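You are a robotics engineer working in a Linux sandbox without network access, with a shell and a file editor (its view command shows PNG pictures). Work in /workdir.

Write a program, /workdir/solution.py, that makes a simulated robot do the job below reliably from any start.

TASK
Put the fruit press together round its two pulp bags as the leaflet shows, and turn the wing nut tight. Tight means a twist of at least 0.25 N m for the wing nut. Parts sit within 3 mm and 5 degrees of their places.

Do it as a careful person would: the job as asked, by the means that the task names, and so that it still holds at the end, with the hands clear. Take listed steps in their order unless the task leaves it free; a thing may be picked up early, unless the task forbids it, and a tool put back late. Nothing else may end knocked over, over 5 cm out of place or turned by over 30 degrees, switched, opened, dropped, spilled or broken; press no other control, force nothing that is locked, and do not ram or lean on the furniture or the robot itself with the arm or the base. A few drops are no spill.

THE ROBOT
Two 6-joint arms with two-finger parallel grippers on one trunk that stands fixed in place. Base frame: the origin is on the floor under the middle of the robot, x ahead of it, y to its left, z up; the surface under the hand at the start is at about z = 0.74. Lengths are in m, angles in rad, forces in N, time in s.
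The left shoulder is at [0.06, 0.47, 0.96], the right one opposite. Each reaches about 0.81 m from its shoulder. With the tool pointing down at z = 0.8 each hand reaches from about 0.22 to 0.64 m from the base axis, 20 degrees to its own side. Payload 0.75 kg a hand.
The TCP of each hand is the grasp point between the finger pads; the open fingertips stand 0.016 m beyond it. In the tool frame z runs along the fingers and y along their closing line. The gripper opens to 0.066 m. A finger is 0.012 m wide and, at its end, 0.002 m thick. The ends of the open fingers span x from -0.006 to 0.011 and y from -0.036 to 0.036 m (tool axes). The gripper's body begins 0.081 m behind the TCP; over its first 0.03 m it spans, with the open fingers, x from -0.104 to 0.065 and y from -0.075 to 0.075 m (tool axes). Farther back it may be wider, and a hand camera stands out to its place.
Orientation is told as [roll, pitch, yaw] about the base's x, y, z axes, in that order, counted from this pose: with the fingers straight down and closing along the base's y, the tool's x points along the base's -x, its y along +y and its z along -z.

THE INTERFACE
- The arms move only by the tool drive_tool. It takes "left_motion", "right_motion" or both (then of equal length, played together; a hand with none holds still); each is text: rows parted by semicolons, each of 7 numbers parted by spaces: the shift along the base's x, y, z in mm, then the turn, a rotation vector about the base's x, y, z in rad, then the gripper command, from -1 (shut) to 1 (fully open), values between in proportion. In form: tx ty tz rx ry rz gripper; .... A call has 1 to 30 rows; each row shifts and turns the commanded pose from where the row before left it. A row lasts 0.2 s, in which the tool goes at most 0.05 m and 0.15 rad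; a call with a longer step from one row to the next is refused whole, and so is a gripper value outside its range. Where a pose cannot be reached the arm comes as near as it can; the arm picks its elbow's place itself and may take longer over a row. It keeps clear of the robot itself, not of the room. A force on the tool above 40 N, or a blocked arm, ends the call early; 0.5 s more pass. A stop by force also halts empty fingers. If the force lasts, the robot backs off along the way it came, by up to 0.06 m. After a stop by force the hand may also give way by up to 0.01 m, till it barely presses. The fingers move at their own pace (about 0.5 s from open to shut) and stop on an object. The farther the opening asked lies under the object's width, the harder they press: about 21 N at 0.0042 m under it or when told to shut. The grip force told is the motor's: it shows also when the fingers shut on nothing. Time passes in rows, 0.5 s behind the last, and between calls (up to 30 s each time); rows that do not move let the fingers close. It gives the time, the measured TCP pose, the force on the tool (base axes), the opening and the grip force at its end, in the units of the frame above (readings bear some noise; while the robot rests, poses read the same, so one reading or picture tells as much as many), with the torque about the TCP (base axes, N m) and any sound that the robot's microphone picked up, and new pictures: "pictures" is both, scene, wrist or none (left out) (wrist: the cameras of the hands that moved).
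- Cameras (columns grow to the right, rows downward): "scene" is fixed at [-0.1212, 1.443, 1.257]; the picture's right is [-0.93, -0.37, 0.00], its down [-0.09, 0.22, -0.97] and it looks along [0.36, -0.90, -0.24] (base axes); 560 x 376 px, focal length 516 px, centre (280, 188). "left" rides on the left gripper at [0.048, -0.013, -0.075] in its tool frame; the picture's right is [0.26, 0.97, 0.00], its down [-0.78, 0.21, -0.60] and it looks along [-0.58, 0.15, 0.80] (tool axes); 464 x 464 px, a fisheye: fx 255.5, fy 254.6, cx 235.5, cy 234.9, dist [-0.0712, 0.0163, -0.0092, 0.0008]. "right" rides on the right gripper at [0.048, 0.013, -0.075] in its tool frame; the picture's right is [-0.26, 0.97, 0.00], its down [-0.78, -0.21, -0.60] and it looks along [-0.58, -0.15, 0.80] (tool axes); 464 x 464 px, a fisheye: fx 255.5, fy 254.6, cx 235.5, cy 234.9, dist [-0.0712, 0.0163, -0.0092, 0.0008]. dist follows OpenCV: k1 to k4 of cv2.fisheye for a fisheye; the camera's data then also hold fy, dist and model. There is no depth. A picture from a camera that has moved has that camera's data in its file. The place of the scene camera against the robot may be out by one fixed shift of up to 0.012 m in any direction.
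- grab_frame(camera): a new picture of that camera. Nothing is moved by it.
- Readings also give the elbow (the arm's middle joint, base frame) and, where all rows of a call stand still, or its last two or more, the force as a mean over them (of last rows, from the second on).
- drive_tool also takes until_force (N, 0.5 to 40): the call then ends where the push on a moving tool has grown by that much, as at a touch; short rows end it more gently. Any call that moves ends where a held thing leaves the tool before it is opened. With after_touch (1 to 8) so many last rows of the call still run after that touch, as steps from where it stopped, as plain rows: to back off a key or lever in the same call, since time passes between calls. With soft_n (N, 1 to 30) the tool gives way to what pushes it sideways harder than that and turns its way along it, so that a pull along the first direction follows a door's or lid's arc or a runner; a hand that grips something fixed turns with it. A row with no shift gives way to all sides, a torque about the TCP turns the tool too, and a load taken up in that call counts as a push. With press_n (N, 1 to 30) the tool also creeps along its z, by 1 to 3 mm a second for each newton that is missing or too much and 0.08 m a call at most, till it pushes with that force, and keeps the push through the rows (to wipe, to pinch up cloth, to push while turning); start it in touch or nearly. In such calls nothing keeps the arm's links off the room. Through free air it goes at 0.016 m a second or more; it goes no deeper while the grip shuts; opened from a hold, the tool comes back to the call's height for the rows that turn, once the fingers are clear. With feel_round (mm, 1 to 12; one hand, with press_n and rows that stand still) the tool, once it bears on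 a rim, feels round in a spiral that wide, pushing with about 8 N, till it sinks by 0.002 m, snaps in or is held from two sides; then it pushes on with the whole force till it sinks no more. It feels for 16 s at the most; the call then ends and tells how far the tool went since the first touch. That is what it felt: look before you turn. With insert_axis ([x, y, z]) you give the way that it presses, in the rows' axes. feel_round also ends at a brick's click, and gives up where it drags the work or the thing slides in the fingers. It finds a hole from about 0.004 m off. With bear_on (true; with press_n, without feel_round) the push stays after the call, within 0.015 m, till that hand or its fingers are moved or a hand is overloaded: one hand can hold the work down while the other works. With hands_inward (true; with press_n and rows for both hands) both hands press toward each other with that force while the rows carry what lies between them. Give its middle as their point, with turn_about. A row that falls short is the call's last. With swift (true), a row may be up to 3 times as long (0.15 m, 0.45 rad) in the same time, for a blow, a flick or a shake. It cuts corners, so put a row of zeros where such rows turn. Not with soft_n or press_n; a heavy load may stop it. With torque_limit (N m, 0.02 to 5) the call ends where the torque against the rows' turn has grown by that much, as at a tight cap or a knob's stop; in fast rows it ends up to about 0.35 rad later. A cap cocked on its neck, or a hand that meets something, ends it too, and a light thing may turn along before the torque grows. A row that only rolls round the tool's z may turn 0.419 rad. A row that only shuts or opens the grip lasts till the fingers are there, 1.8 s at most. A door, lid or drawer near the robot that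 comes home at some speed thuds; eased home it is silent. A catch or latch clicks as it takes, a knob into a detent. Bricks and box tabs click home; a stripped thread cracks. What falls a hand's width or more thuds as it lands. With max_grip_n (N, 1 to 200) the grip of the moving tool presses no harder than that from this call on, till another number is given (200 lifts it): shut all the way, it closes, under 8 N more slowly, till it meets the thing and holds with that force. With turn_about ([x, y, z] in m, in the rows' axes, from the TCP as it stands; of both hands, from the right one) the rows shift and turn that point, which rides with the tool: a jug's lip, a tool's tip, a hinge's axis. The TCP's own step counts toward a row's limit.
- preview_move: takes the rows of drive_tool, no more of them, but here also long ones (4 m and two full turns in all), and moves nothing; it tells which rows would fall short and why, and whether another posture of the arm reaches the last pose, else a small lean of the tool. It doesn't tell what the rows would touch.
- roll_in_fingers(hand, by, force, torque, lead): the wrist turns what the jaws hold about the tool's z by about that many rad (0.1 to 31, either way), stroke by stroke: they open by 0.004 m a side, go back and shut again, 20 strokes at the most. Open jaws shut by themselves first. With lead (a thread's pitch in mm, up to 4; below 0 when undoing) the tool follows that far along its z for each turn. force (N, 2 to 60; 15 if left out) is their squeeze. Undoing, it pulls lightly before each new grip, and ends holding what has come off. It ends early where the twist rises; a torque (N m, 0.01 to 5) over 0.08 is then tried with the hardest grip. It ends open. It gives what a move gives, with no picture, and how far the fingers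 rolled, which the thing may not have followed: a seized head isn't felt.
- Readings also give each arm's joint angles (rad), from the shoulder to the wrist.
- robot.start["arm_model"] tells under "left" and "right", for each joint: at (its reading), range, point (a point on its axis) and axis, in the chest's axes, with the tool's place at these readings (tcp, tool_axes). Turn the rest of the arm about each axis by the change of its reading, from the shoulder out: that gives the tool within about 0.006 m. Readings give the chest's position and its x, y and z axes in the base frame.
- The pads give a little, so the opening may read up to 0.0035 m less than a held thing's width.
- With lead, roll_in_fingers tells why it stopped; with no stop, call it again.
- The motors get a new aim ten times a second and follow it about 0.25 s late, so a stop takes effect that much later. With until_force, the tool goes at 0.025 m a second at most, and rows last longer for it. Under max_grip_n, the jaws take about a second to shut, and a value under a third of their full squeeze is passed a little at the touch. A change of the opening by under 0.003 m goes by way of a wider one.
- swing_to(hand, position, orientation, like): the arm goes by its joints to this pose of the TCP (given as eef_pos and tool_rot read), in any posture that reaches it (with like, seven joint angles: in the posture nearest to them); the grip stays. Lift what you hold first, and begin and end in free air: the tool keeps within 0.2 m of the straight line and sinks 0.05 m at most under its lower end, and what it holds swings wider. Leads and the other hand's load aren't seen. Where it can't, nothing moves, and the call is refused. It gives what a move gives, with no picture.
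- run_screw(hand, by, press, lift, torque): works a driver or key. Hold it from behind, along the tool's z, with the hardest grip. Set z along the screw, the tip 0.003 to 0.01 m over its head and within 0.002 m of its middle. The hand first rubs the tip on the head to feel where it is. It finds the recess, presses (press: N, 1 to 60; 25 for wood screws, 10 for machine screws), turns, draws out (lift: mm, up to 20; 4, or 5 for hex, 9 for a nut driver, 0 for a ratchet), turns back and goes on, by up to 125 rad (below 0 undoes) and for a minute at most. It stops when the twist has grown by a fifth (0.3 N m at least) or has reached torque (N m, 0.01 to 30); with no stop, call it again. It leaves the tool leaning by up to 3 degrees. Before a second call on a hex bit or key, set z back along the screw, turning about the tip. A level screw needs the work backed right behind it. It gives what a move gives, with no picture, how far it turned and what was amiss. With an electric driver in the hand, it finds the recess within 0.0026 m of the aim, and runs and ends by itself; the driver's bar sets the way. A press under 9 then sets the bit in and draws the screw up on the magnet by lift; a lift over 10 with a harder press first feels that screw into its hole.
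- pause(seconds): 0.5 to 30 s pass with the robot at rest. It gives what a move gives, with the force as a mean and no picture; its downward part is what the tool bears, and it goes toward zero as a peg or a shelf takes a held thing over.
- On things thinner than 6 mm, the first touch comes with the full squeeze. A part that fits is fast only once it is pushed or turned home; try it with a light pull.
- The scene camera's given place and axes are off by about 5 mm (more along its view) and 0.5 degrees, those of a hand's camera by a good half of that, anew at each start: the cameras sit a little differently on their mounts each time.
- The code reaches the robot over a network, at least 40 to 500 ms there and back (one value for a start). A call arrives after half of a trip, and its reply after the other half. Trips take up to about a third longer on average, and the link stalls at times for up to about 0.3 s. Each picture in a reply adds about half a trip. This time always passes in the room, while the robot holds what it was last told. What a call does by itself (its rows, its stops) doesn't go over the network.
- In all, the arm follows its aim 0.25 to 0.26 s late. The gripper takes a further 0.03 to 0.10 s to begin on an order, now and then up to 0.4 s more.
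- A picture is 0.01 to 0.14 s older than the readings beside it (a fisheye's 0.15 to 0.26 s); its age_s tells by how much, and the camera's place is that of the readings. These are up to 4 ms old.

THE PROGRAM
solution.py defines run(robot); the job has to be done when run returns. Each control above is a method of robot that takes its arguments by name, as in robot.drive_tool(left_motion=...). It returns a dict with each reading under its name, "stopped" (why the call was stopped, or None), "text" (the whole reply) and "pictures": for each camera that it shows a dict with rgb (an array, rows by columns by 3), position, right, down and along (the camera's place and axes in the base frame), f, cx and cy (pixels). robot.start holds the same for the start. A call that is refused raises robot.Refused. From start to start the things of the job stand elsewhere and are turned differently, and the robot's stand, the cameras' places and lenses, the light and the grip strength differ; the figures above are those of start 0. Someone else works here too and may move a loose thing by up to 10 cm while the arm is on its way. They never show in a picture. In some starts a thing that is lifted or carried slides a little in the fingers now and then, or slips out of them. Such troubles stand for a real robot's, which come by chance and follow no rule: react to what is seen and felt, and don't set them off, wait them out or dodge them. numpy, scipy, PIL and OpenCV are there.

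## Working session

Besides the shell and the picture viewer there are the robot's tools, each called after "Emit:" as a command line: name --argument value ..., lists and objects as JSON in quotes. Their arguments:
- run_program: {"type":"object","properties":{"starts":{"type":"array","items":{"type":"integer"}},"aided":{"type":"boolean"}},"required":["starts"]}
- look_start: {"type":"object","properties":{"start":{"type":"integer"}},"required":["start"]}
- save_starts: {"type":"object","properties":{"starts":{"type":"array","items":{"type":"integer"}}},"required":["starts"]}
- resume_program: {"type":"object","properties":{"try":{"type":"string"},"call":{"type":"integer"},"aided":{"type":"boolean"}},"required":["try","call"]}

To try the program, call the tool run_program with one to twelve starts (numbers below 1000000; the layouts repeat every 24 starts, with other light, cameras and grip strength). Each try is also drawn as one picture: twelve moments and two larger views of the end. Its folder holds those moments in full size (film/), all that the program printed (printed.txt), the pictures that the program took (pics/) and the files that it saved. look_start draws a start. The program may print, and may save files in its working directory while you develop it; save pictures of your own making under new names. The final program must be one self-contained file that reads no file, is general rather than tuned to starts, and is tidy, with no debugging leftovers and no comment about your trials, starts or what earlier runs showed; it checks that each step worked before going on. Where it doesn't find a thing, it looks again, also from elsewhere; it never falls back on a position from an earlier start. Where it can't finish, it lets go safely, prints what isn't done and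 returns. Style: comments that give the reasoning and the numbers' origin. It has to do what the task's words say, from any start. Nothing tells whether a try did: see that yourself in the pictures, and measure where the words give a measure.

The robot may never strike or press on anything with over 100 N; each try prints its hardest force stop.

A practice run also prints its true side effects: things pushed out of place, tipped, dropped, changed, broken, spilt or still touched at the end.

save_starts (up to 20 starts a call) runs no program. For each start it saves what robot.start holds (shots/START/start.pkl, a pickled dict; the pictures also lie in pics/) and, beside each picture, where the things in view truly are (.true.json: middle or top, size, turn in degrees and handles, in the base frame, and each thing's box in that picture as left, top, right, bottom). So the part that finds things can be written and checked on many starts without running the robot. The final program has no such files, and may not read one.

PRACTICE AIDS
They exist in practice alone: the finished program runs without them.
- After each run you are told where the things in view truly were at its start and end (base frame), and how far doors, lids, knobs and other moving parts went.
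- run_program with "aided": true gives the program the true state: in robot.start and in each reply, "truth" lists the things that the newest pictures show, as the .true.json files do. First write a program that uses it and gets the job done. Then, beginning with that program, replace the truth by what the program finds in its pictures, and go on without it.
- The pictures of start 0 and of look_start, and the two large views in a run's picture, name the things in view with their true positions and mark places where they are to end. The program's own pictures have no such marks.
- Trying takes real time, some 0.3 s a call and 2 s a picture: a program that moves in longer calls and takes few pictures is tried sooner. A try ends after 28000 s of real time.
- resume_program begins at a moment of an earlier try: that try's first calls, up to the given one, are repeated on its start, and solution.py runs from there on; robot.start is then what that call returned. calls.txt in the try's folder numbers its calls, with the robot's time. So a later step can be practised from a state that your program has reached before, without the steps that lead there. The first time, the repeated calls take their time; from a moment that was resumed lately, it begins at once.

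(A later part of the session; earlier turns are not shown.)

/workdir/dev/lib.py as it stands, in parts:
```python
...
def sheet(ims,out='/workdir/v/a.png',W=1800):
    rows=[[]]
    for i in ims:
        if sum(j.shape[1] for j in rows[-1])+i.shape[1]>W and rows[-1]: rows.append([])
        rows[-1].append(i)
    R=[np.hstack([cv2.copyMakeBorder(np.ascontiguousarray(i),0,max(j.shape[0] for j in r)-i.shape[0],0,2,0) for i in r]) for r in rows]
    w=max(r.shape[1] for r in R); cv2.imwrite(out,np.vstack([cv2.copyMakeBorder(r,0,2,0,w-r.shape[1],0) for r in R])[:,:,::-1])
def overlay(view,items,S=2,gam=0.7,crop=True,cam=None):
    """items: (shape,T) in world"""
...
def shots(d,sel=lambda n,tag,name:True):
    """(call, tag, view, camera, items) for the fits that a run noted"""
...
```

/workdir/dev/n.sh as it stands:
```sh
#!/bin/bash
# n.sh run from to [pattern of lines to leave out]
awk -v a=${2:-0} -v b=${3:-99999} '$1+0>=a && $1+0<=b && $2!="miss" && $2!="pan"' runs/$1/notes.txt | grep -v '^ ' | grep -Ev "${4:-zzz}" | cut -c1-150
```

```bash
cd /workdir; cat src/55_finding.py src/50_room.py
```

```text
# ---------------------------------------------------------------- finding things
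WORK_AREA = np.array([[0.17, -0.72], [0.85, 0.72]])  # what the hands reach, in front of the robot's bench
ATTITUDES = np.array([np.eye(3)] * 5 + [rx(np.pi), rx(np.pi / 2), rx(-np.pi / 2), ry(np.pi / 2), ry(-np.pi / 2)])


def table_tint(views):
    """The commonest tint near that of pale wood, where the views show the table's plane."""
    points = np.c_[RANDOM.uniform(*WORK_AREA, (5000, 2)), np.full(5000, TABLE)]
    pixels = [view.project(points) for view in views]
    colours = np.vstack([view.sample(view.image, at[view.shows(at)]) for view, at in zip(views, pixels)])
    seen, tint = tints(colours[colours.max(1) < 248]), np.array([0.15, 0.25, 5.4])
    for width in (0.1, 0.06, 0.04, 0.03, 0.03):
        tint = np.average(seen, 0, np.exp(-0.5 * (((seen - tint) / [width, width, 0.12]) ** 2).sum(1)) + 1e-9)
    return np.float32(tint)


def agreement(material, points, views):
    """How well the views agree that the points, along the last axis but one, are of the material:
    from 1 down to -1. Bare ground speaks against it; another part may merely stand in front."""
    worth, telling = np.full(WHITE + 1, -0.3), np.ones(WHITE + 1)
    worth[[UNSEEN, PINE, WALNUT, GLARE, material]], telling[UNSEEN] = (0, -1, -1, -0.5, 1), 0
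    if material in (WHITE, BRASS):  # metal often glares
        worth[GLARE], telling[GLARE] = 0.1, 0.2
    votes = seen = 0
    for view in views:
        labels = view.labels_at(points)
        votes, seen = votes + worth[labels].mean(-1), seen + telling[labels].mean(-1)
    return votes / (seen + 0.03 * len(views) + 0.02)


def best_views(point, views, count=6):
    """The nearest views that show the point."""
    showing = [view for view in views if view.shows(view.project(point))]
    return sorted(showing, key=lambda view: norm(view.camera[:3, 3] - point))[:count]


def sights_of(room, point, views, without=()):
    """The views, each with the things that may stand between it and something at the point."""
    sights = []
    for view in views:
        camera, screens = view.camera, Solids()
        line = np.linspace(camera[:3, 3], point, 12)
        for thing in room.things:
            if thing not in without and norm(line - thing.middle, axis=1).min() < thing.shape.reach + 0.08:
                screens += thing.shape.solids.at(thing.T)
        sights.append(Sight(view, camera, screens))
    return sights


def unexplained(room, views, without=()):
    """Copies of the views that are blind where known things show."""
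    hulls = [(thing.shape.material, apply(thing.T, thing.shape.bulk.corners(0.003)))
             for thing in room.things if thing not in without]
    copies = [copy.copy(view) for view in views]
    for view in copies:
        covered, view.labels = np.zeros_like(view.labels), view.labels.copy()
        for material, corners in hulls:
            for hull in np.int32(view.project(corners)):
                cv2.fillConvexPoly(covered, cv2.convexHull(hull), 1)
            view.labels[(covered > 0) & (view.labels == material)] = UNSEEN
            covered[:] = 0
    return copies


def oddness(room, shape, T):
    """A price for poses that things seldom take: sunk in the ground, afloat, or not upright."""
    skin = apply(T, shape.skin)
    afloat = (skin[..., 2] - room.lookup(room.height, skin)).min(-1)
    sunk = (room.lookup(room.lowest, skin) - skin[..., 2]).max(-1)
    upright = (T[..., None, 2, :3] * shape.alike[:, :3, 2]).sum(-1).max(-1)
    return 30 * np.maximum(0, sunk - 0.003) + np.clip(20 * (afloat - 0.002), 0, 0.2) + 0.1 * np.minimum(1, 1 - upright) ** 0.5


def evolve(T, worth, doubt, pivot):
    """Breeds poses from the guesses T, in ever smaller steps, toward the one of the greatest worth.
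    doubt sets the first steps, which turn about the pivot."""
    for scale in (1, 0.75, 0.55, 0.4, 0.28, 0.2, 0.14, 0):
        T = T[np.argsort(-worth(T))[:25]]
        steps = (RANDOM.normal(0, scale, (300, 6)) * RANDOM.random((300, 6)) ** 2) @ np.linalg.cholesky(doubt).T
        T = np.vstack([T, nudged(T[np.arange(300) % len(T)] @ pose(pivot), steps) @ pose(-pivot)])
    return T[0]


def refined(room, shape, T, doubt, views, without=(), width=3, frame=None):
    """The fit near T to the nearest views. Its quality is high only if both edges and colour agree.
    The doubt is told about the frame, or else about the part's middle."""
    middle = apply(T, shape.middle)
    views = best_views(middle, views)
    fit = Fit(shape, T, carried(doubt, pose(middle) if frame is None else frame, T[:3, 3]),
              sights_of(room, middle, views, without), np.geomspace(width, 0.8, 6))
    fit.colour = agreement(shape.material, apply(fit.T, shape.core), views)
    fit.quality = fit.score * fit.count / (fit.count + 30) * max(fit.colour, 0)
    return fit


def fitted(room, shape, T, views, without=()):
    """The same for a rough T. Most things stand level on the ground, so that is tried too, and
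    preferred if it fits as well."""
    T = min(T @ shape.alike, key=tilt_of)
    fit = refined(room, shape, T, spread([0.004] * 3, [0.15] * 3), views, without)
    if tilt_of(T) < 0.5 and T[2, 3] < BOARD + 0.02:
        R, ground = rz(yaw_of(T)), np.median(room.lookup(room.height, apply(T, shape.skin)))
        T = pose(np.r_[(apply(T, shape.middle) - R @ shape.middle)[:2], min(ground, BOARD)], R)
        level = refined(room, shape, T, spread(0.004, 0.004, 0.002, 0.01, 0.01, 0.15), views, without)
        level.quality *= 1.08
        return max(fit, level, key=lambda fit: fit.quality)
    return fit


def guesses_in(room, shape, views, area, without):
    """Poses in which the part may rest on the ground in the area, the likeliest first."""
    cell = min(0.008, 0.25 * shape.reach)
    low, high = np.r_[area[0], TABLE], np.r_[area[1], BOARD + shape.body[:, 2].max() + 0.025]
    axes = [np.arange(a, b, cell) for a, b in zip(low, high)]
    spots = grid(*axes)
    worth = np.full(len(spots), -0.3)
    free = room.lookup(room.table, spots) & (room.lookup(room.height, spots) <= BOARD)
    worth[free] = agreement(shape.material, spots[free, None], views)
    spots, volume = spots[worth > 0.1], worth.reshape([len(axis) for axis in axes])
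    spots = spots[room.distance(spots, without, ground=False) > 0.008]
    if not len(spots):
        return np.zeros((0, 4, 4))
    count = min(100000, 300 * len(spots))
    R = rz(RANDOM.uniform(0, 2 * np.pi, count)) @ RANDOM.choice(ATTITUDES, count)
    at = RANDOM.choice(spots, count) - np.einsum("nij,nj->ni", R, RANDOM.choice(shape.body, count))
    at[:, 2] = room.lookup(room.height, at + R @ shape.middle) - (R[:, 2] @ shape.skin.T).min(1)
    T = pose(at, R)
    inside, outside = (ndimage.map_coordinates(volume, np.moveaxis((apply(T, points[:16]) - low) / cell, -1, 0),
                                               order=0, cval=-0.2) for points in (shape.body, shape.halo))
    merit = inside.mean(1) - 0.7 * np.maximum(outside, 0).mean(1) + 0.1 * (R[:, 2, 2] > 0.9)
    return T[np.argsort(-merit)[:max(3000, count // 5)]]


def search(room, shape, views, area, count=1, without=()):
    """Up to count parts of this shape in the area (two corners), apart from the known things."""
    views = unexplained(room, views, without)
    guesses, fits = guesses_in(room, shape, views, area, without), []
    for _ in range(2 * count + 8):
        if not len(guesses) or sum(fit.quality > SURE for fit in fits) >= count:
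            break
        middles = apply(guesses, shape.middle)
        away, seen = norm(middles - middles[0], axis=1), best_views(middles[0], views)
        T = evolve(guesses[away < 0.02][:200],
                   lambda T: agreement(shape.material, apply(T, shape.body), seen) - oddness(room, shape, T),
                   spread(0.015, 0.015, 0.01, 0.3, 0.3, 0.6), shape.middle)
        fit = max((fitted(room, shape, T @ turn, views, without) for turn in shape.nearly_alike),
                  key=lambda fit: fit.quality)
        fit.quality *= 1 - oddness(room, shape, fit.T)
        rivals = [other for other in fits if shape.bulk.distance(apply(inv(other.T) @ fit.T, shape.body)).min() < 0.003]
        if fit.quality > max([LIKELY] + [other.quality for other in rivals]):
            fits = [other for other in fits if other not in rivals] + [fit]
        guesses = guesses[away > max(0.02, 0.5 * shape.reach * (fit.quality < 0.7 * LIKELY))]
        if fit in fits:
            depth = shape.bulk.distance(apply(inv(fit.T) @ guesses, shape.body[:6]).reshape(-1, 3))
            guesses = guesses[depth.reshape(-1, 6).min(1) > 0.005]
    return sorted(fits, key=lambda fit: -fit.quality)[:count]


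LIKELY, SURE = 0.25, 0.5


def patches(mask, least):
    """The outlines of the mask's solid patches of more than least square metres."""
    solid = cv2.morphologyEx(mask.astype(np.uint8), cv2.MORPH_OPEN, np.ones((5, 5)))
    outlines = cv2.findContours(solid, cv2.RETR_EXTERNAL, cv2.CHAIN_APPROX_SIMPLE)[0]
    return [outline for outline in outlines if cv2.contourArea(outline) * CELL ** 2 > least]


def filled(outlines):
    """The mask of the outlines' convex hulls."""
    mask = np.zeros(MAP_SIZE, np.uint8)
    for outline in outlines:
        cv2.fillConvexPoly(mask, cv2.convexHull(np.int32(np.round(outline))), 1)
    return mask > 0


def inside_edge(cells, light, weight, outward):
    """The cells on the table's side of one of its edges. That is the straight line, about square
    to the bearing outward, across which the light falls off the most."""
    best, inside = 0.0, None
    for angle in outward + np.radians(np.arange(-6, 6.1, 0.5)):
        bins = np.int32(cells @ heading(angle)[:2] / CELL + 300)
        total = np.bincount(bins, weight)
        profile = np.bincount(bins, weight * light) / (total + 1e-9)
        fall = (profile[:-3] - profile[3:]) * profile[:-3] * np.minimum(total[:-3], total[3:])
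        if fall.max() > best:
            best, inside = fall.max(), bins <= fall.argmax() + 1
    return inside.reshape(MAP_SIZE)


def chart_ground(room, views):
    """Maps the table, the boards on it and the leaflet's stand. Near views count the most."""
    cells = room.cells()
    points = np.c_[cells, np.full(len(cells), TABLE + 0.003)]
    votes, light = np.zeros((WHITE + 1, len(cells))), 0
    for view in views:
        labels, weight = view.labels_at(points), norm(points - view.camera[:3, 3], axis=1) ** -4
        lit = (view.sample(view.image[..., 0], view.project(points)) + 6) / np.exp(view.arm.table_tint[2])
        labels[(lit < 0.5) & np.isin(labels, (PINE, WHITE))] = UNKNOWN  # the floor has much the same tint
        votes[labels, np.arange(len(cells))] += weight
        light = light + weight * np.minimum(lit, 1) * (labels != UNSEEN)
    seen = votes[UNKNOWN:].sum(0) + 1e-9
    share, (x, y) = (votes / seen).reshape(-1, *MAP_SIZE), cells.T
    room.table = (inside_edge(cells, light / seen, (seen > 1) & (x < 0.4) & (np.abs(y) < 0.55), np.pi)
                  & inside_edge(cells, light / seen, (seen > 1) & (np.abs(x - 0.55) < 0.22) & (y > 0.45), np.pi / 2))
    dark = share[WALNUT] + share[OAK]
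    boards = patches((dark > 0.7 * (dark + share[PINE])) & (dark > 0.3) & room.table, 0.02)
    room.board = filled([cv2.boxPoints(cv2.minAreaRect(outline)) for outline in boards])
    paper = filled(patches((share[WHITE] + share[GLARE] > 0.5) & (share[WHITE] > 0.2) & room.table, 0.03))
    room.height = np.where(ndimage.binary_dilation(room.board), BOARD, TABLE)
    room.lowest = np.where(ndimage.binary_erosion(room.board & (share[WALNUT] > 0.3), iterations=2), BOARD, TABLE)
    room.height[ndimage.binary_dilation(paper, iterations=4)] = LEAFLET_TOP


# ---------------------------------------------------------------- the room, and ways through it
TABLE, BOARD, LEAFLET_TOP = 0.74, 0.75, 0.96  # the heights of the table, the boards on it, the leaflet
CELL, MAP_CORNER, MAP_SIZE = 0.005, np.array([0.1, -0.9]), (170, 360)


class Thing:
    def __init__(self, shape, T, quality=0.0):
        self.shape, self.T = shape, T
        self.quality = quality  # how well the pictures bore that pose out
        self.seat = None  # its place in the press, once it is there
        self.lost = False
        self.reseats = 0  # how often it has been taken up again for sitting badly
        self.mishaps = np.zeros((2, len(shape.grips)))  # for each arm and grip

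    @property
    def middle(self):
        return apply(self.T, self.shape.middle)


class Room:
    """What is known to stand where, and what the arms can do among it."""

    def __init__(self, arms):
        self.arms, self.things = arms, []
        self.unknown_top = LEAFLET_TOP  # how high things that have not been found yet may stand
        self.height = self.lowest = np.full(MAP_SIZE, TABLE)  # the ground's height: at most, at least
        self.table, self.board = np.ones(MAP_SIZE, bool), np.zeros(MAP_SIZE, bool)
        self.fixtures = block((-0.2, -0.65, 0), (0.18, 0.65, 0.835))  # the robot's own bench
        for arm in arms:
            self.fixtures += tube(0, 0.09, 0, 1.0).at(pose(arm.shoulder * [1, 1, 0]))

    @staticmethod
    def cells():
        return MAP_CORNER + CELL * grid(*map(np.arange, MAP_SIZE))

    @staticmethod
    def lookup(chart, points):
        index = np.clip(np.rint((points[..., :2] - MAP_CORNER) / CELL).astype(int), 0, np.array(MAP_SIZE) - 1)
        return chart[index[..., 0], index[..., 1]]

    def distance(self, points, without=(), ground=True):
        """From each point to the nearest obstacle. The ground counts as 2 mm lower than it is,
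        since it does no harm if the fingertips brush it."""
        flat = points.reshape(-1, 3)
        gaps = self.fixtures.distance(flat)
        if ground:
            gaps = np.minimum(gaps, flat[:, 2] - np.maximum(self.lookup(self.height, flat), self.unknown_top) + 0.002)
        for thing in self.things:
            if thing not in without:
                near = norm(flat - thing.middle, axis=1) < thing.shape.reach + 0.08
                if near.any():
                    gaps[near] = np.minimum(gaps[near], thing.shape.bulk.distance(apply(inv(thing.T), flat[near])))
        return gaps.reshape(points.shape[:-1])

    def clearance(self, arm, q, opening, without=(), load=None):
        """The room that is left round the arm, and its load, in each of the postures q."""
        balls, radii = arm_balls(arm, q, opening)
        if load:
            thing, held = load
            balls = np.concatenate([balls, apply(arm.fk(q) @ held, thing.shape.skin)], -2)
            radii, without = np.r_[radii, np.zeros(len(thing.shape.skin))], (*without, thing)
        return (self.distance(balls, without) - radii).min(-1)

    def go(self, arm, q):
        """Takes the arm there through free air. One arm works at a time; the other waits aside."""
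        for other in self.arms:
            if other is not arm and not other.parked:
                self.park(other)
        self.travel(arm, q)

    def park(self, arm):
        bearing = arm.sign * (-10 if arm.load else 60) * DEG  # a load stays over the table
        self.travel(arm, arm.ik(pose(arm.shoulder + (0.37 if arm.load else 0.3) * heading(bearing) + 0.14 * UP, leaning(bearing, 0))))
        arm.parked = True

    def travel(self, arm, goal):
        """The tool trails its command, so it stops at each corner, and takes short legs slowly."""
        if arm.aim_is_guess:
            arm.sync()
        way, arm.parked = self.route(arm, goal), False
        for number, q in enumerate(way, 1):
            pace = np.clip(3 * norm((q - arm.plan) * SWEEP), 0.3, 0.6 if arm.load else 0.9)
            arm.move([q], pace, rest=2 * (number == len(way)))

    def route(self, arm, goal):
        """Postures that lead to the goal, each straight in the joints. Ways round obstacles are sought
        among postures raised or shifted from the two ends, and a leg is checked only when wanted."""
        ends, opening = np.array([arm.plan, goal]), max(arm.opening, arm.grip)
        tools = arm.fk(ends)
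        room = np.minimum(self.clearance(arm, ends, opening, load=arm.load) - 0.001, 0.008)

        def roomy(q):  # more room is needed far from the ends, though not right above them
            off = arm.fk(q)[:, None, :3, 3] - tools[:, :3, 3]
            away = norm(off[..., :2], axis=-1) + np.maximum(0, off[..., 2] - 0.13) + np.maximum(0, -off[..., 2])
            return self.clearance(arm, q, opening, load=arm.load) >= np.minimum((room + 0.12 * away).min(1), 0.025)

        def free(a, b):
            q = np.linspace(a, b, 4 + int(norm((a - b) * SWEEP) / 0.01))
            return roomy(q[2::5]).all() and roomy(q).all()

        if free(*ends):
            return ends[1:]
        raised = np.array([[0, -up, up * fold, 0, up * (1 - fold) * level, 0] for up, fold, level in
                           grid((0.1, 0.25, 0.45, 0.7), (0, 0.5, 1), (0, 1))])
        aside = np.vstack([far * heading(np.arange(8) * np.pi / 4) + up * UP for far, up in ((0.05, 0.01), (0.06, 0.06))]
                          + [np.outer((0.03, 0.06, 0.09, 0.115, 0.16), UP)])
        nodes = np.vstack([*(ends[:, None] + raised), *arm.ik(shifted(tools[:, None], aside))])
        nodes = nodes[arm.slack(nodes) > 0]
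        nodes = np.vstack([ends, nodes[roomy(nodes)]]) if len(nodes) else ends
        length, checked = norm((nodes[:, None] - nodes) * SWEEP, axis=-1) + 0.05, set()
        length[0, 1] = length[1, 0] = 0  # which means no leg
        detour = np.zeros(len(nodes))
        for _ in range(600):
            before = dijkstra(length + (length > 0) * detour, indices=1, return_predecessors=True)[1]
            if before[0] < 0:
                break
            way = [0]
            while way[-1] != 1:
                way.append(before[way[-1]])
            for i, j in sorted({*zip(way, way[1:])} - checked, key=min):
                if not free(nodes[i], nodes[j]):
                    length[i, j] = length[j, i] = 0
                    detour[[i, j]] += 0.01 * (np.array([i, j]) > 1)  # a posture that often fails is tried later
                    break
                checked.add((i, j))
            else:
                return nodes[way[1:]]
        raise NoWay("no free way for the %s arm" % arm.side)

    def holds(self, arm, thing, T, rise, grips=None, release=False, tight=False, attitudes=None):
        """What it costs to hold the thing at T, coming down on it from rise above, with each of its
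        grips (columns) in each of its like attitudes (rows). Infinite where that cannot be done.
        Once the thing is in the hand, a tight fit will do: that is what the plan's margins were for."""
        frames, widths, openings, costs = map(np.array, zip(*grips or thing.shape.grips))
        openings = widths + LET_GO if release else openings
        tools = T @ (thing.shape.alike if attitudes is None else attitudes)[:, None] @ frames
        q = arm.ik(tools)
        slack = np.minimum(arm.slack(q), arm.slack(arm.ik(shifted(tools, rise * UP))))
        reached = (slack > (-0.02 if tight else 0.03)) & (tools[..., 2, 2] < -0.27)
        room = np.full(slack.shape, -1.0)
        if reached.any():
            room[reached] = self.clearance(arm, q[reached], np.broadcast_to(openings, slack.shape)[reached], [thing])
        cost = costs + 3 * np.maximum(0, 0.3 - slack) + 150 * np.maximum(0, 0.005 - room)
        return np.where(room > (-0.0025 if tight else 0.001), cost, np.inf)


LET_GO = 0.005  # how much wider than a part the fingers must open to be rid of it
SWEEP = np.array([0.6, 0.6, 0.45, 0.2, 0.3, 0.13])  # how far (m) each joint moves the hand, a radian
```

```bash
cd /workdir; grep -n "TROUBLE" runs/028_start283/notes.txt; dev/n.sh 028_start283 0 9999 | awk '/next stave/{c++} c>=2' | head -150 | cut -c1-140
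```

```text
69:137 TROUBLE the drain screen is not where it was
323:382 TROUBLE the stave does not go into its place
346:405 TROUBLE the stave is not in its place
357:630 TROUBLE not to be found: stave
363:838 TROUBLE not to be found: stave
369:1040 TROUBLE not to be found: stave
266 next stave [0.006 0.006 0.772 0.025 0.429 0.471 0.006] [0.006 0.006 0.925 0.025 0.429 0.471 0.006] 2
269 pick stave left 9 0.464 0.732 82 [-5.9 7.8 -0.3 17.0 17.8 42.1]
269    true pick [1.6 -7.0 -3.1] yaw -3 tilt 0 1.7
274 down [0.4 0.1 -2.2 -12.9 4.9 -2.1]
275 down [-0.2 0.1 0.5 -13.0 5.0 -0.9]
276 shut 0.0079 0.009 [-0.2 0.1 0.6 -9.0 5.4 0.0]
278 held SLID 0.583 0.907 50 [-4.1 1.2 10.9 -10.0 -57.5 11.8]
278    true held [-0.1 -0.9 4.2] yaw 0 tilt 0 1.6
278 put stave left True 0 0
282 held  0.795 0.845 55 [0.5 -0.6 0.1 2.8 7.1 -4.0]
282    true held [-0.6 0.7 3.4] yaw 0 tilt 2 0.6
286 push 2.6 0.797 (-2.0 2.2 3.2)
286 down 0.0133 [-2.0 0.3 -0.8 5.9 6.0 1.2] (-2.0 2.2 3.2)
287 down 0.0063 [-1.7 0.1 0.1 7.6 5.9 -0.4] (1.2 -0.5 2.3)
288 down -0.002 [-1.7 0.1 -0.1 5.9 5.6 -1.2] (-0.1 -1.0 3.2)
289 held SLID 0.744 0.833 31 [-11.6 -0.0 -16.0 0.2 -8.6 -1.5]
289    true held [-1.1 0.6 -15.9] yaw 0 tilt 1 0.8
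289 went [1.9 0.6 17.8 -4.6 -14.1 2.4]
292 held  0.81 0.775 53 [-0.1 -0.2 0.3 -0.7 -1.5 -4.2]
292    true held [-0.3 0.3 3.9] yaw 0 tilt 1 0.5
292 put stave left True 0 0
294 held  0.797 0.834 53 [0.0 -0.1 -0.3 2.9 2.7 1.0]
294    true held [-0.6 0.6 3.8] yaw -1 tilt 1 0.3
300 push 4.2 4.1 (-4.2 6.1 9.5)
300 caught 0.0133 [-2.5 3.3 -17.4 10.2 16.7 6.1] (-4.2 6.1 9.5)
303 held  0.828 0.806 54 [0.0 0.5 0.4 -3.6 -1.8 1.5]
303    true held [-0.6 -0.3 4.1] yaw 0 tilt 1 0.8
303 put stave left True 0 0
305 held  0.795 0.808 56 [-0.0 -0.1 0.4 2.3 -2.1 3.1]
305    true held [-1.0 -0.0 4.3] yaw 0 tilt 1 0.2
307 down 0.0133 [-0.7 -0.1 -1.9 5.6 3.6 -1.8] (1.0 -1.7 3.9)
308 down 0.0063 [-1.6 -1.6 1.9 0.1 4.3 -3.9] (0.6 0 3.1)
309 down -0.002 [-1.6 -1.4 0.0 0.7 2.6 -2.5] (-0.1 -2.1 3.0)
310 held SLID 0.771 0.854 31 [-11.9 -0.3 -16.0 0.3 -15.9 -4.2]
310    true held [-1.4 0.4 -15.8] yaw 0 tilt 1 1.1
310 went [2.1 0.6 17.9 0.9 -18.5 5.9]
313 held SLID 0.768 0.809 55 [1.2 0.7 13.2 -1.3 -51.5 3.9]
313    true held [-4.2 -2.0 16.5] yaw 0 tilt 1 2.9
313 put stave left True 0 0
315 held  0.766 0.786 61 [-0.1 -0.2 -1.5 0.5 6.7 7.3]
315    true held [-2.0 -1.1 15.1] yaw 1 tilt 4 0.3
319 down 0.0133 [-0.5 1.0 -0.9 1.4 -3.0 -0.2] (0 1.4 2.4)
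320 down 0.0063 [-0.0 1.6 -0.7 3.5 -4.2 -3.8] (0.3 0 1.8)
322 push 7.2 6.8 (0.2 -3.1 10.9)
322 caught -0.002 [-5.3 1.9 -4.8 5.7 15.7 -2.3] (0.2 -3.1 10.9)
323 held SLID 0.726 0.873 39 [1.3 1.3 -19.1 -26.2 91.3 -7.2]
323    true held [1.6 0.8 -1.0] yaw 0 tilt 5 4.4
323 went [-0.8 -1.7 20.3 -11.6 77.6 20.3]
326 held  0.739 0.79 62 [3.8 1.1 -0.4 -6.6 27.4 -0.7]
326    true held [-2.8 -1.8 16.0] yaw 1 tilt 5 1.0
326 put stave left True 0 0
328 held  0.787 0.777 63 [-0.1 -0.1 0.2 -1.0 0.0 1.6]
328    true held [-2.6 -1.0 16.6] yaw 0 tilt 4 0.1
330 down 0.0133 [-0.2 0.9 -1.8 2.2 0.1 4.4] (1.0 -1.2 2.3)
331 down 0.0063 [0.5 -0.4 1.8 -1.2 -0.7 1.3] (-1.2 3.8 2.1)
333 push 5.6 5.6 (-1.1 -1.8 10.3)
333 caught -0.002 [-2.3 1.9 -3.6 5.0 12.0 2.3] (-1.1 -1.8 10.3)
334 held SLID 0.698 0.907 40 [-1.2 0.6 -19.4 -19.5 79.9 -4.0]
334    true held [0.940 0.892 -0.358] yaw 0 tilt 4 3.9
334 went [-4.1 -2.8 20.5 -11.7 69.2 9.5]
337 held  0.762 0.77 63 [1.2 0.3 -0.9 -2.4 14.4 -0.2]
337    true held [-3.4 -0.9 16.2] yaw 0 tilt 5 0.6
337 put stave left True 0 0
339 held  0.8 0.793 62 [-0.1 -0.1 0.0 2.4 -0.2 2.5]
339    true held [-3.1 -0.6 15.5] yaw 1 tilt 4 0.2
341 down 0.0133 [0.4 -0.7 -0.6 4.5 0.2 -0.4] (1.0 -1.4 2.8)
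342 down 0.0063 [-0.1 -0.5 0.4 0.6 1.2 -0.2] (0.8 -2.0 2.1)
344 push 5.4 5.3 (-1.1 -0.2 10.2)
344 caught -0.002 [-2.8 1.1 -3.3 6.2 12.8 -0.7] (-1.1 -0.2 10.2)
345 held SLID 0.782 0.903 38 [-1.4 0.4 -19.5 -19.5 77.9 -5.9]
345    true held [0.8 1.5 -0.4] yaw 0 tilt 4 3.9
345 went [-2.0 -2.4 20.3 -13.8 66.1 14.3]
348 held  0.793 0.787 63 [1.3 0.2 -0.3 -1.4 9.8 -0.7]
348    true held [-2.8 -0.9 16.6] yaw 1 tilt 5 0.5
348 put stave left True 0 0
350 held  0.756 0.763 64 [-0.1 -0.2 0.6 2.0 -6.8 1.4]
350    true held [-3.1 -0.9 16.6] yaw 0 tilt 5 0.4
353 down 0.0133 [-1.4 1.7 -2.1 5.4 6.8 0.6] (0.2 -1.6 3.9)
354 down 0.0063 [-0.1 1.8 0.3 3.3 1.0 7.1] (0.4 -2.2 1.5)
356 push 4.9 4.5 (-0.1 -2.3 11.5)
356 caught -0.002 [-3.7 1.8 -2.5 7.3 14.3 2.9] (-0.1 -2.3 11.5)
357 held SLID 0.688 0.868 42 [-1.2 0.4 -19.7 -17.0 96.0 -8.5]
357    true held [-0.046 0.675 -0.083] yaw 0 tilt 5 4.8
357 went [-1.8 -1.2 19.3 -22.9 81.3 11.1]
360 held  0.727 0.755 65 [1.9 0.3 -0.9 -4.5 11.5 -1.8]
360    true held [-3.2 -1.0 17.2] yaw 0 tilt 6 0.5
360 put stave left True 0 0
362 held  0.744 0.769 65 [-0.2 -0.3 -0.9 1.1 2.0 0.2]
362    true held [-2.7 -0.4 16.3] yaw 1 tilt 6 0.3
364 down 0.0133 [-0.7 -0.2 -0.2 5.3 -1.1 -4.5] (1.0 -1.4 3.1)
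365 down 0.0063 [-0.8 0.1 -0.4 5.2 -0.9 -5.1] (0.7 -0.5 2.9)
367 push 4.9 5.1 (0.7 -1.2 10.8)
367 caught -0.002 [-3.9 0.6 -3.1 6.2 18.7 -0.7] (0.7 -1.2 10.8)
368 held SLID 0.705 0.902 40 [-1.5 0.9 -20.5 -23.2 88.6 -5.6]
368    true held [1.7 1.2 -1.6] yaw 1 tilt 5 4.1
368 went [-3.0 -2.0 20.7 -13.6 71.5 15.9]
371 held  0.762 0.796 65 [1.8 0.4 0.2 -0.9 9.2 1.4]
371    true held [-2.3 -1.2 17.4] yaw 1 tilt 6 0.8
371 put stave left True 0 0
373 held  0.773 0.767 65 [0.0 -0.1 0.0 2.3 5.5 0.7]
373    true held [-3.1 -0.8 17.1] yaw 1 tilt 6 0.7
375 down 0.0133 [-0.4 -2.0 -0.1 -4.0 0.5 -0.2] (0 0.1 2.1)
376 down 0.0063 [-0.8 -1.7 -0.2 -2.8 1.1 -6.6] (0.3 -1.5 3.1)
378 push 3.8 3.6 (0.2 -1.9 9.1)
378 caught -0.002 [-3.7 -0.4 -1.6 2.6 12.8 -6.0] (0.2 -1.9 9.1)
379 held SLID 0.739 0.885 42 [-2.2 -0.6 -20.9 -10.5 90.8 -9.4]
379    true held [0.7 1.0 -0.7] yaw 1 tilt 5 4.5
379 went [-0.9 -0.7 19.8 -23.3 76.0 17.5]
382 held  0.787 0.794 65 [1.0 -0.1 -0.6 -1.2 11.1 -2.2]
382    true held [-3.3 -1.5 18.0] yaw 1 tilt 6 0.7
382 TROUBLE the stave does not go into its place
382 checkpoint stave t 648.0 cpu 52.4 MB 272
382 put stave left True 0 0
385 held  0.8 0.822 65 [-0.1 -0.3 0.3 5.8 1.6 4.0]
385    true held [-3.5 1.9 17.7] yaw 1 tilt 5 0.5
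388 down 0.0133 [-0.1 1.5 -0.5 2.2 3.0 6.5] (0 -0.9 3.5)
389 down 0.0063 [-0.1 1.2 -0.0 3.5 2.7 4.9] (0 -1.3 3.2)
391 push 3.4 3.3 (-0.9 2.2 9.1)
391 caught -0.002 [-3.9 2.7 -1.3 7.8 9.9 4.8] (-0.9 2.2 9.1)
392 held  0.814 0.806 43 [0.5 1.4 0.1 -9.2 9.9 10.2]
392    true held [-3.7 1.8 18.0] yaw 1 tilt 5 0.5
392 went [3.8 -1.8 0.8 8.7 -8.0 -8.0]
400 sits stave 0.137 117 [0.3 2.4 -0.7 9.6 -20.7 14.9]
400 sits stave 0.921 125 [-0.3 0.2 -1.4 -2.8 3.3 14.2]
405 sits stave 0.172 213 [-0.4 3.2 1.0 36.0 -41.9 67.5]
405 check 4
405 TROUBLE the stave is not in its place
408 checkpoint stave t 686.8 cpu 54.0 MB 272
417 in press stave 0.234 155 -0.426 [4.9 -2.7 12.3 -39.1 -7.7 -10.0]
469 stock ((g nut 0.418)) (stave)
479 stock ((stave 0.438) (stave 0.6) (g nut 0.595)) (stave)
528 stock ((stave 0.448)) (stave)
577 stock ((g nut 0.544) (stave 0.401)) (stave)
630 TROUBLE not to be found: stave
633 checkpoint stave t 1237.9 cpu 162.6 MB 314
673 stock ((stave 0.464) (g nut 0.444)) (stave)
683 stock ((stave 0.441)) (stave)
733 stock ((stave 0.43)) (stave)
785 stock ((stave 0.532) (stave 0.38)) (stave)
838 TROUBLE not to be found: stave
841 checkpoint stave t 1764.0 cpu 291.7 MB 314
881 stock ((stave 0.567) (g nut 0.462)) (stave)
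889 stock ((stave 0.592) (stave 0.498) (g nut 0.557)) (stave)
939 stock ((stave 0.583) (stave 0.452)) (stave)
987 stock ((stave 0.544) (stave 0.428)) (stave)
1040 TROUBLE not to be found: stave
1043 checkpoint end t 2275.8 cpu 421.0 MB 314
```

```bash
cd /workdir; cat dev/sv.py; python dev/sv.py 2 028_start283:278 :289 :292 :313 :323 :326; cat src/40_vision.py
```

```text
"""sv.py scale run:call ...: noted fits of several runs, uncropped"""
exec(open('/workdir/dev/lib.py').read())
S=float(sys.argv[1]); ims=[]; want={}
for a in sys.argv[2:]:
    d,n=a.split(':'); d=d or last; last=d; want.setdefault(d,[]).append(int(n))
for d,ns in want.items():
    for n,tag,v,cam,items in shots(d,lambda n,tag,name:n in ns):
        im=overlay(v,items,S,cam=cam,crop=S>1.3); cv2.putText(im,'%s %d %s'%(d[-3:],n,tag),(2,12),0,.45,(255,255,0)); ims.append(im)
sheet(ims)
# ---------------------------------------------------------------- pictures
class View:
    """A picture from a hand's fisheye, with the readings that it was taken at."""

    def __init__(self, arm, picture):
        self.arm, self.read, self.opening = arm, arm.read, arm.opening
        self.image = cv2.GaussianBlur(np.ascontiguousarray(picture["rgb"]), (0, 0), 0.6)
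        self.focal = np.float32([picture["f"], picture["fy"]])
        self.centre = np.float32([picture["cx"], picture["cy"]])
        self.bend = np.float32([*picture["dist"][::-1], 1])
        self.open = self.open_pixels()
        self.call = Rec.me and Rec.me.n  #dev
        self.trim = np.eye(4)  # what is known of this one view's error, in the camera's axes

    @property
    def camera(self):
        """Worked out anew each time, because the calibration keeps improving."""
        return self.arm.fk(self.read + self.arm.offset) @ self.arm.mount @ self.trim

    def pixels(self, points):
        """Where points, given in the camera's axes, show in the picture."""
        radius = np.hypot(points[..., 0], points[..., 1]) + 1e-12
        angle = np.minimum(np.arctan2(radius, points[..., 2]), 1.5)
        scale = angle * np.polyval(self.bend, angle * angle) / radius
        return points[..., :2] * scale[..., None] * self.focal + self.centre

    def sample(self, image, pixels):
        """The image's values at the pixels (any array of them); 0 outside the picture."""
        flat = pixels.reshape(-1, 2).astype(np.float32)
        padded = np.resize(flat, (len(flat) // 1000 + 1, 1000, 2))  # remap takes no very long rows
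        values = cv2.remap(image, padded, None, cv2.INTER_LINEAR).reshape(-1, *image.shape[2:])
        return values[:len(flat)].reshape(pixels.shape[:-1] + image.shape[2:]).astype(np.float32)

    def shows(self, pixels, distance=1.0):
        """Whether the pixels show what lies that far from the camera."""
        return self.sample(self.open, pixels) > np.minimum(1000 * distance, 254)

    def labels(self):
        labels = materials(tints(self.image) - self.arm.table_tint)
        labels[(self.image.max(2) > 250) & (labels != BRASS)] = GLARE
        labels[self.open < 255] = UNSEEN
        return labels

    def project(self, points):
        into = inv(self.camera).astype(np.float32)
        return self.pixels(points.astype(np.float32) @ into[:3, :3].T + into[:3, 3])

    def labels_at(self, points):
        column, row = np.moveaxis(self.project(points) + 0.5, -1, 0).astype(np.int32)
        return self.labels[row.clip(0, self.labels.shape[0] - 1), column.clip(0, self.labels.shape[1] - 1)]

    def open_pixels(self):
        """How far (mm) each pixel sees: 255 into the room, less at the fingers, 0 at the rail and the rim."""
        mask = np.zeros(self.image.shape[:2], np.uint8)
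        cv2.circle(mask, tuple(self.centre.astype(int).tolist()), int(1.02 * self.focal[0]), 255, -1)
        mask[:3], mask[-50:], mask[:, :3], mask[:, -3:] = 0, 0, 0, 0
        depth = np.full_like(mask, 255)
        z = np.linspace(FINGER[0, 0], FINGER[-1, 0], 25)
        back, front, inner, outer = finger_cut(z)
        cuts = apply(inv(self.arm.mount), [np.stack([np.stack([x, side * (self.opening / 2 + y), z], -1) for x in
                                                     np.linspace(back, front, 4) for y in (inner, outer)], 1)
                                           for side in (1, -1)])
        pieces = np.concatenate([cuts[:, 1:], cuts[:, :-1]], 2).reshape(-1, 16, 3)
        for piece in sorted(pieces, key=lambda piece: -norm(piece, axis=1).min()):
            cv2.fillConvexPoly(depth, cv2.convexHull(np.int32(self.pixels(piece))), 1000 * norm(piece, axis=1).min())
        return cv2.erode(np.minimum(mask, depth), np.ones((5, 5)))

    def steps(self, pixels, normals, polarity, span, material=None):
        """The changes of colour met along each normal within span pixels: where, and how strong.
        If a material is given, those count little that have it on neither side."""
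        along = np.arange(-span - 1, span + 1.1, 0.5)
        line = pixels[:, None] + along[:, None] * normals[:, None]
        aside = (normals[:, ::-1] * [1, -1])[:, None]
        colours = self.sample(self.image, np.stack([line - aside, line, line + aside])).mean(0)
        change = colours[:, 2:] - colours[:, :-2]
        slope = norm(change, axis=2) * (change.sum(2) * polarity[:, None] >= 0)
        before, peak, after = slope[:, :-2], slope[:, 1:-1], slope[:, 2:]
        where = along[2:-2] + 0.5 * np.clip(0.5 * (before - after) / (before - 2 * peak + after - 1e-6), -0.5, 0.5)
        contrast = np.minimum(peak / (colours[:, 2:-2].mean(2) + 30), 0.4)
        if material:
            sides = line[:, 2:-2] + np.multiply.outer([-3, -1.5, 1.5, 3], normals[:, None])
            contrast *= np.maximum(self.sample(np.uint8(self.labels == material) * 255, sides).max(0) / 255, 0.15)
        return where, contrast * ((peak > before) & (peak >= after))


class Sight:
    """A view with its camera's pose, and the solids that may hide a part, in the part's outer frame."""

    def __init__(self, view, camera, screens):
        self.view, self.eye, self.into, self.screens = view, camera[:3, 3], inv(camera), screens

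    def pixels(self, points):
        return self.view.pixels(points @ self.into[:3, :3].T + self.into[:3, 3])

    def visible(self, shape, T):
        """Those edge points of the shape at T that the picture shows, in the shape's axes."""
        eye = apply(inv(T), self.eye)
        edges = shape.outline(eye)
        edges = edges[self.view.shows(self.pixels(apply(T, edges[:, 0])), norm(edges[:, 0] - eye, axis=1))]
        edges = edges[~shape.solids.hide(eye, edges[:, 0])]
        return edges[~self.screens.hide(self.eye, apply(T, edges[:, 0]), skin=-0.0005)]

    def measure(self, edges, T, span, material=None):
        """For each edge point: how it moves across its edge as T is nudged, and the steps found there."""
        points, along, brighter = (edges @ T[:3, :3].T).swapaxes(0, 1)
        pixels = self.pixels(points + T[:3, 3])
        slopes = (self.pixels(points + T[:3, 3] + 1e-5 * np.eye(3)[:, None]) - pixels) / 1e-5
        normals = unit(np.einsum("ni,ink->nk", along, slopes))[:, ::-1] * [1, -1]
        across = np.einsum("ink,nk->ni", slopes, normals)
        polarity = np.sign((across * brighter).sum(1))
        return np.hstack([across, np.cross(points, across)]), *self.view.steps(pixels, normals, polarity, span, material)


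class Fit:
    """The pose near a guess at which a shape's edges lie on those in the pictures.

    Each edge point is drawn to all steps of colour near it, the more the stronger and nearer they
    are, and 'near' narrows from round to round. score is the share of points that end on a step."""

    def __init__(self, shape, guess, doubt, sights, widths=(5, 3.5, 2.5, 1.5, 1, 0.8), start=None):
        T, prior = guess if start is None else start, np.linalg.inv(doubt)
        for turn, width in enumerate(widths):
            if turn % 2 == 0:
                shown = [sight.visible(shape, T) for sight in sights]
            self.count = sum(map(len, shown))
            self.T, self.information, self.score = T, np.zeros((6, 6)), 0.0
            if self.count < 12:
                return
            found = [sight.measure(edges, T, max(3, int(2.5 * width)), shape.plain and shape.material)
                     for sight, edges in zip(sights, shown)]
            J, where, strength = (np.concatenate(part) for part in zip(*found))
            x, drift = np.zeros(6), gap(T, guess)
            for _ in range(6):
                off = where - (J @ x)[:, None]
                pull = strength ** 2 * np.exp(-0.5 * (off / width) ** 2)
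                total = pull.sum(1)
                weight = total / (total + 0.003) / width ** 2
                self.information = J.T @ (J * weight[:, None])
                slope = J.T @ (weight * (pull * off).sum(1) / (total + 1e-12)) - prior @ (drift + x)
                x += np.linalg.solve(self.information + prior, slope)
            T = nudged(T, x)
        hits = np.minimum((strength * (np.abs(where - (J @ x)[:, None]) < 1)).max(1) / 0.08, 1)
        self.T, self.score = T, hits.mean()
        self.doubt = np.linalg.inv(self.information / 4 + prior)  # neighbouring points err alike


def find_mount(arm, picture):
    """Measures where the fisheye sits on the hand, by where the open fingers show in its picture."""
    view, doubt = View(arm, picture), spread([0.004] * 3, [0.006] * 3)
    view.open[:] = 255
    fit = Fit(FINGERS, np.eye(4), doubt, [Sight(view, arm.mount, Solids())], widths=(14, 10, 7, 5, 3, 2, 1, 0.8))
    arm.mount_doubt = doubt
    if fit.score > 0.7:
        arm.mount = inv(fit.T) @ arm.mount
        arm.mount_doubt = carried(fit.doubt + spread([0.0003] * 3, [0] * 3), inv(arm.mount), np.zeros(3))


class Calibration:
    """Finds where the hands and their cameras truly are, from sightings of the pan.

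    What the motors read differs from the truth by an offset at each joint, and each camera sits a
    little off its told place. The unknowns are these 12 numbers for each arm and the pan's pose."""

    # One sighting's own error: the encoders' steps, and edges that shading shifts a little.
    NOISE = spread([0.0004] * 3, 0.0025, 0.0025, 0.002)

    def __init__(self, arms, pan):
        self.arms, self.pan, self.x = arms, pan, np.zeros(24)
        self.first_mounts = [arm.mount for arm in arms]
        joints = spread(0.025, 0.005, 0.005, 0.05, 0.05, 0.05)
        self.doubt = block_diag(joints, arms[0].mount_doubt, joints, arms[1].mount_doubt,
                                spread(0.05, 0.05, 0.002, 0.002, 0.002, 0.3))
        self.pan_may_have_moved(0, 0)

    def pan_may_have_moved(self, shift, turn):
        """What is known so far becomes the prior for the sightings to come."""
        self.doubt[24:, 24:] += spread(shift, shift, 0, 0, 0, turn)
        self.prior, self.sightings = (self.x.copy(), self.pan, np.linalg.inv(self.doubt)), []

    def slopes(self, arm, read, point):
        """How the pan, as this arm sees it, moves against the pan itself with each unknown."""
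        tool, centres, axes = arm.links(read + arm.offset)
        camera = tool @ arm.mount
        centres, axes = np.vstack([centres, [camera[:3, 3]] * 3]), np.vstack([axes, camera[:3, :3].T])
        turns = np.hstack([np.cross(axes, point - centres), axes])
        J = np.zeros((30, 6))
        first = 12 * self.arms.index(arm)
        J[first:first + 12] = np.vstack([turns[:6], np.hstack([axes[6:], np.zeros((3, 3))]), turns[6:]])
        J[24:] = -np.eye(6)
        return J.T

    def expected_doubt(self, view):
        J = self.slopes(view.arm, view.read, self.pan[:3, 3])
        return J @ self.doubt @ J.T + self.NOISE

    def add(self, view, fit):
        information = fit.information / 4
        weight = information @ np.linalg.inv(np.eye(6) + self.NOISE @ information)
        self.sightings.append((view.arm, view.read, inv(view.camera) @ fit.T, weight))
        x0, pan0, prior = self.prior
        for _ in range(3):
            H, slope = prior.copy(), prior @ np.r_[self.x - x0, gap(self.pan, pan0)]
            for arm, read, seen, weight in self.sightings:
                T = arm.fk(read + arm.offset) @ arm.mount @ seen
                J, miss = self.slopes(arm, read, T[:3, 3]), gap(T, self.pan)
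                if seen is not self.sightings[-1][2]:  # an old sighting that disagrees counts for less
                    weight = weight / (1 + miss @ weight @ miss / 40)
                H += J.T @ weight @ J
                slope += J.T @ weight @ miss
            step = -np.linalg.solve(H, slope)
            self.x, self.pan, self.doubt = self.x + step[:24], nudged(self.pan, step[24:]), np.linalg.inv(H)
            for arm, mount, x in zip(self.arms, self.first_mounts, self.x.reshape(2, 12)):
                arm.plan = arm.plan + x[:6] - arm.offset
                arm.offset, arm.mount = x[:6], mount @ pose(x[6:9], rot(x[9:]))
```

View /workdir/v/a.png

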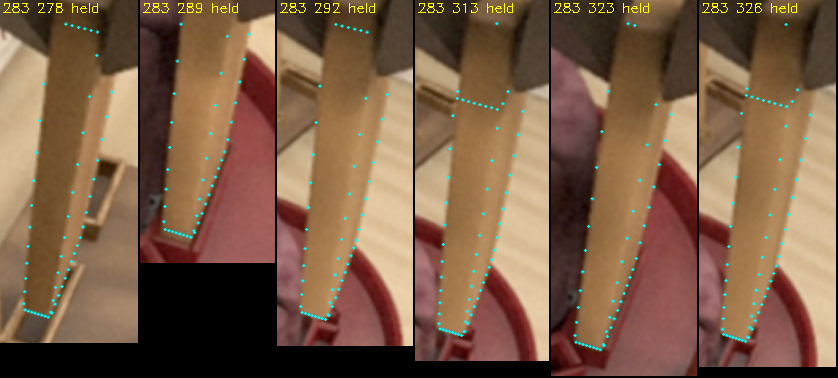

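```bash
cd /workdir; cat > dev/t12.py <<'E'
exec(open('/workdir/dev/lib.py').read())
ims=[]; want={}
for a in sys.argv[1:]:
    d,n=a.split(':'); d=d or last; last=d; want.setdefault(d,[]).append(int(n))
for d,ns in want.items():
    for n,tag,v,cam,items in shots(d,lambda n,tag,name:n in ns):
        im=overlay(v,items,2,cam=cam,crop=False)[60:640,230:630].copy(); cv2.putText(im,'%s %d %s'%(d[-3:],n,tag),(2,12),0,.45,(255,255,0)); ims.append(im)
sheet(ims,W=1700)
E
python dev/t12.py 028_start283:278 :289 :292 :313 :323 :326; grep -n "STAVE = " -A28 src/30_shapes.py; grep -n "class Shape" -A75 src/30_shapes.py; cat src/25_hand.py
```

```text
302:PAN, SCREEN, BAG, STAVE = pan_shape(), screen_shape(), bag_shape(), stave_shape()
303-HOOP, PLATE, WASHER, NUT = hoop_shape(), plate_shape(), washer_shape(), nut_shape()
304-FINGERS = fingers_shape()
305-
306-
66:class Shape:
67-    """What a kind of part looks like, what room it takes, and how it can be held."""
68-
69-    def __init__(self, name, material=UNKNOWN, turns=1, reversible_about=None):
70-        """It looks the same turns times in one turn about z, and upside down about the given height."""
71-        self.name, self.material = name, material
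72-        self.plain = material in (OAK, PINK, CHERRY)  # whether it shows its colour all over, unlike metal
73-        self.alike = pose(R=rz(2 * np.pi * np.arange(turns) / turns))
74-        if reversible_about:
75-            self.alike = np.vstack([self.alike, self.alike @ pose(2 * reversible_about * UP, rx(np.pi))])
76-        self.nearly_alike = [np.eye(4)]  # turns that are told apart by small features only
77-        self.edges = np.zeros((0, 3, 3))  # a point, the edge's direction, the way to its brighter side
78-        self.barrels = []  # round sides, whose outline depends on the eye: radius and heights
79-        self.solids = Solids()
80-        self.grips = []
81-
82-    def add(self, points, along, brighter=(0, 0, 0)):
83-        self.edges = np.concatenate([self.edges, np.stack(np.broadcast_arrays(points, along, brighter), 1)])
84-
85-    def line(self, a, b, count, frame=np.eye(4), brighter=(0, 0, 0)):
86-        a, b = apply(frame, [a, b])
87-        self.add(a + np.outer(np.arange(count) + 0.5, b - a) / count, unit(b - a), frame[:3, :3] @ brighter)
88-
89-    def arc(self, radius, z, count, half=np.pi, brighter=0):
90-        out = heading(half * ((2 * np.arange(count) + 1) / count - 1))
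91-        self.add(radius * out + z * UP, np.cross(UP, out), brighter * out)
92-
93-    def barrel(self, radius, bottom, top, count):
94-        self.barrels += [(radius, bottom + (top - bottom) * (i + 0.5) / count) for i in range(count)]
95-
96-    def ring(self, inner, outer, bottom, top, count, sides):
97-        self.solids += tube(inner, outer, bottom, top)
98-        self.arc(outer, bottom, count)
99-        self.arc(outer, top, count)
100-        self.barrel(outer, bottom, top, sides)
101-
102-    def box(self, low, high, counts, frame=np.eye(4)):
103-        self.solids += block(low, high, frame)
104-        for corner in itertools.product(*zip(low, high)):
105-            for axis in range(3):
106-                if corner[axis] == low[axis]:
107-                    self.line(corner, np.where(np.arange(3) == axis, high, corner), counts[axis], frame)
108-
109-    def pinch(self, point, turn, width, leans, cost=0.0, gap=0.006):
110-        """Adds grips that close along y, turned about z, and open by gap a side. The pads lie at
111-        the point or, where the fingertips would have no room, a little short of it."""
112-        for lean, short in itertools.product(np.radians(leans), (0, 0.003, 0.006)):
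113-            R = leaning(turn, lean)
114-            # With the fisheye on top, the fingers hide what hangs from them.
115-            price = cost + 100 * short + 0.8 * (lean - 0.15) ** 2 + max(0, -lean)
116-            self.grips.append(Grip(pose(point - R @ (PAD + short * UP), R), width,
117-                                   min(width + 2 * gap, FULL_OPENING), price))
118-
119-    def done(self, bulk=None, coloured=(0, 1)):
120-        """bulk is a simpler body to keep clear of; coloured, the heights between which the part shows
121-        its material. Grips that run into the part itself are dropped."""
122-        self.bulk = bulk or self.solids
123-        points = self.edges[:, 0]
124-        self.middle = (points.min(0) + points.max(0)) / 2
125-        self.reach = norm(points - self.middle, axis=1).max()
126-        self.skin = points[::1 + len(points) // 80]
127-        # Points just inside the edges show the part's colour from wherever it is seen.
128-        inner = RANDOM.choice(points, 4000) + RANDOM.normal(0, 0.002, (4000, 3))
129-        inner = inner[(coloured[0] < inner[:, 2]) & (inner[:, 2] < coloured[1])]
130-        depth = -self.solids.distance(inner)
131-        self.body = inner[depth > 0.4 * depth.max()][:48]
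132-        # Points deep inside it still do so if it lies a pixel or two off.
133-        inner = RANDOM.uniform(inner.min(0), inner.max(0), (20000, 3))
134-        depth = -self.solids.distance(inner)
135-        self.core = inner[depth > min(0.7 * depth.max(), 0.005)][:64]
136-        outer = RANDOM.choice(self.body, 1000) + RANDOM.normal(0, 0.02, (1000, 3))
137-        self.halo = outer[(self.solids.distance(outer) > 0.012) & (outer[:, 2] > 0)][:16]
138-        self.grips = [grip for grip in self.grips if min(
139-            self.solids.distance(apply(grip.T, BALLS + grip.opening * BALL_TRAVEL)) - BALL_RADII) > 0.0003]
140-        return self
141-
# ---------------------------------------------------------------- the hand
# Cuts through a finger, measured in pictures (m, tool axes): z, the finger's extent along x, and
# its inner and outer face along y, counted from the inside of its tip.
FINGER = np.array([[0.016, -0.002, 0.009, 0.000, 0.003],
                   [0.000, -0.007, 0.012, 0.001, 0.009],
                   [-0.036, -0.022, 0.021, 0.004, 0.025],
                   [-0.048, -0.027, 0.031, 0.005, 0.027],
                   [-0.081, -0.023, 0.025, 0.005, 0.031]])
PAD = np.array([0.003, 0, 0.008])  # the middle of where the fingers bear on what they hold


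def finger_cut(z):
    return [np.interp(-z, -FINGER[:, 0], column) for column in FINGER.T[1:]]


def hand_balls():
    """Balls that fill the shut hand: their middles, how these move with the opening, their radii."""
    balls = []
    for z in (0.0143, 0.009, 0.002, -0.007, -0.018, -0.032, -0.048, -0.066):
        back, front, inner, outer = finger_cut(z)
        radius = (outer - inner) / 2
        balls += [(x, side * (inner + radius), z, side / 2, radius)
                  for x in np.linspace(back + 0.8 * radius, front - 0.8 * radius, 3) for side in (1, -1)]
    balls += [(x, y, -0.093, 0, 0.018) for x in (-0.015, 0.015) for y in np.linspace(-0.064, 0.064, 7)]  # the rail
    for y in (-0.011, 0.011):  # the fisheye, and the second camera on its bracket
        balls += [(0.049, y, -0.086, 0, 0.02), (-0.095, y, -0.118, 0, 0.026), (-0.058, y, -0.128, 0, 0.024)]
    balls = np.array(balls + [(0, 0, z, 0, 0.045) for z in (-0.13, -0.17)])
    return balls[:, :3], np.outer(balls[:, 3], [0, 1, 0]), balls[:, 4]


BALLS, BALL_TRAVEL, BALL_RADII = hand_balls()


def arm_balls(arm, q, opening):
    """Balls that fill the hand and the forearm, for each of the postures q."""
    tool, centres, _ = arm.links(q)
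    hand = apply(tool, BALLS + np.multiply.outer(opening, BALL_TRAVEL))
    forearm = np.linspace(centres[..., 3, :], centres[..., 2, :], 6, axis=-2)
    return np.concatenate([hand, forearm], -2), np.r_[BALL_RADII, [0.05] * 6]


def leaning(bearing, lean, roll=0.0):
    """The tool's axes with the fingers leaning from straight down toward the bearing.
    Unrolled, they close level, and the fisheye is on their lower side if the lean is positive."""
    return rz(bearing) @ ry(-np.asarray(lean)) @ DOWN @ rz(roll)
```

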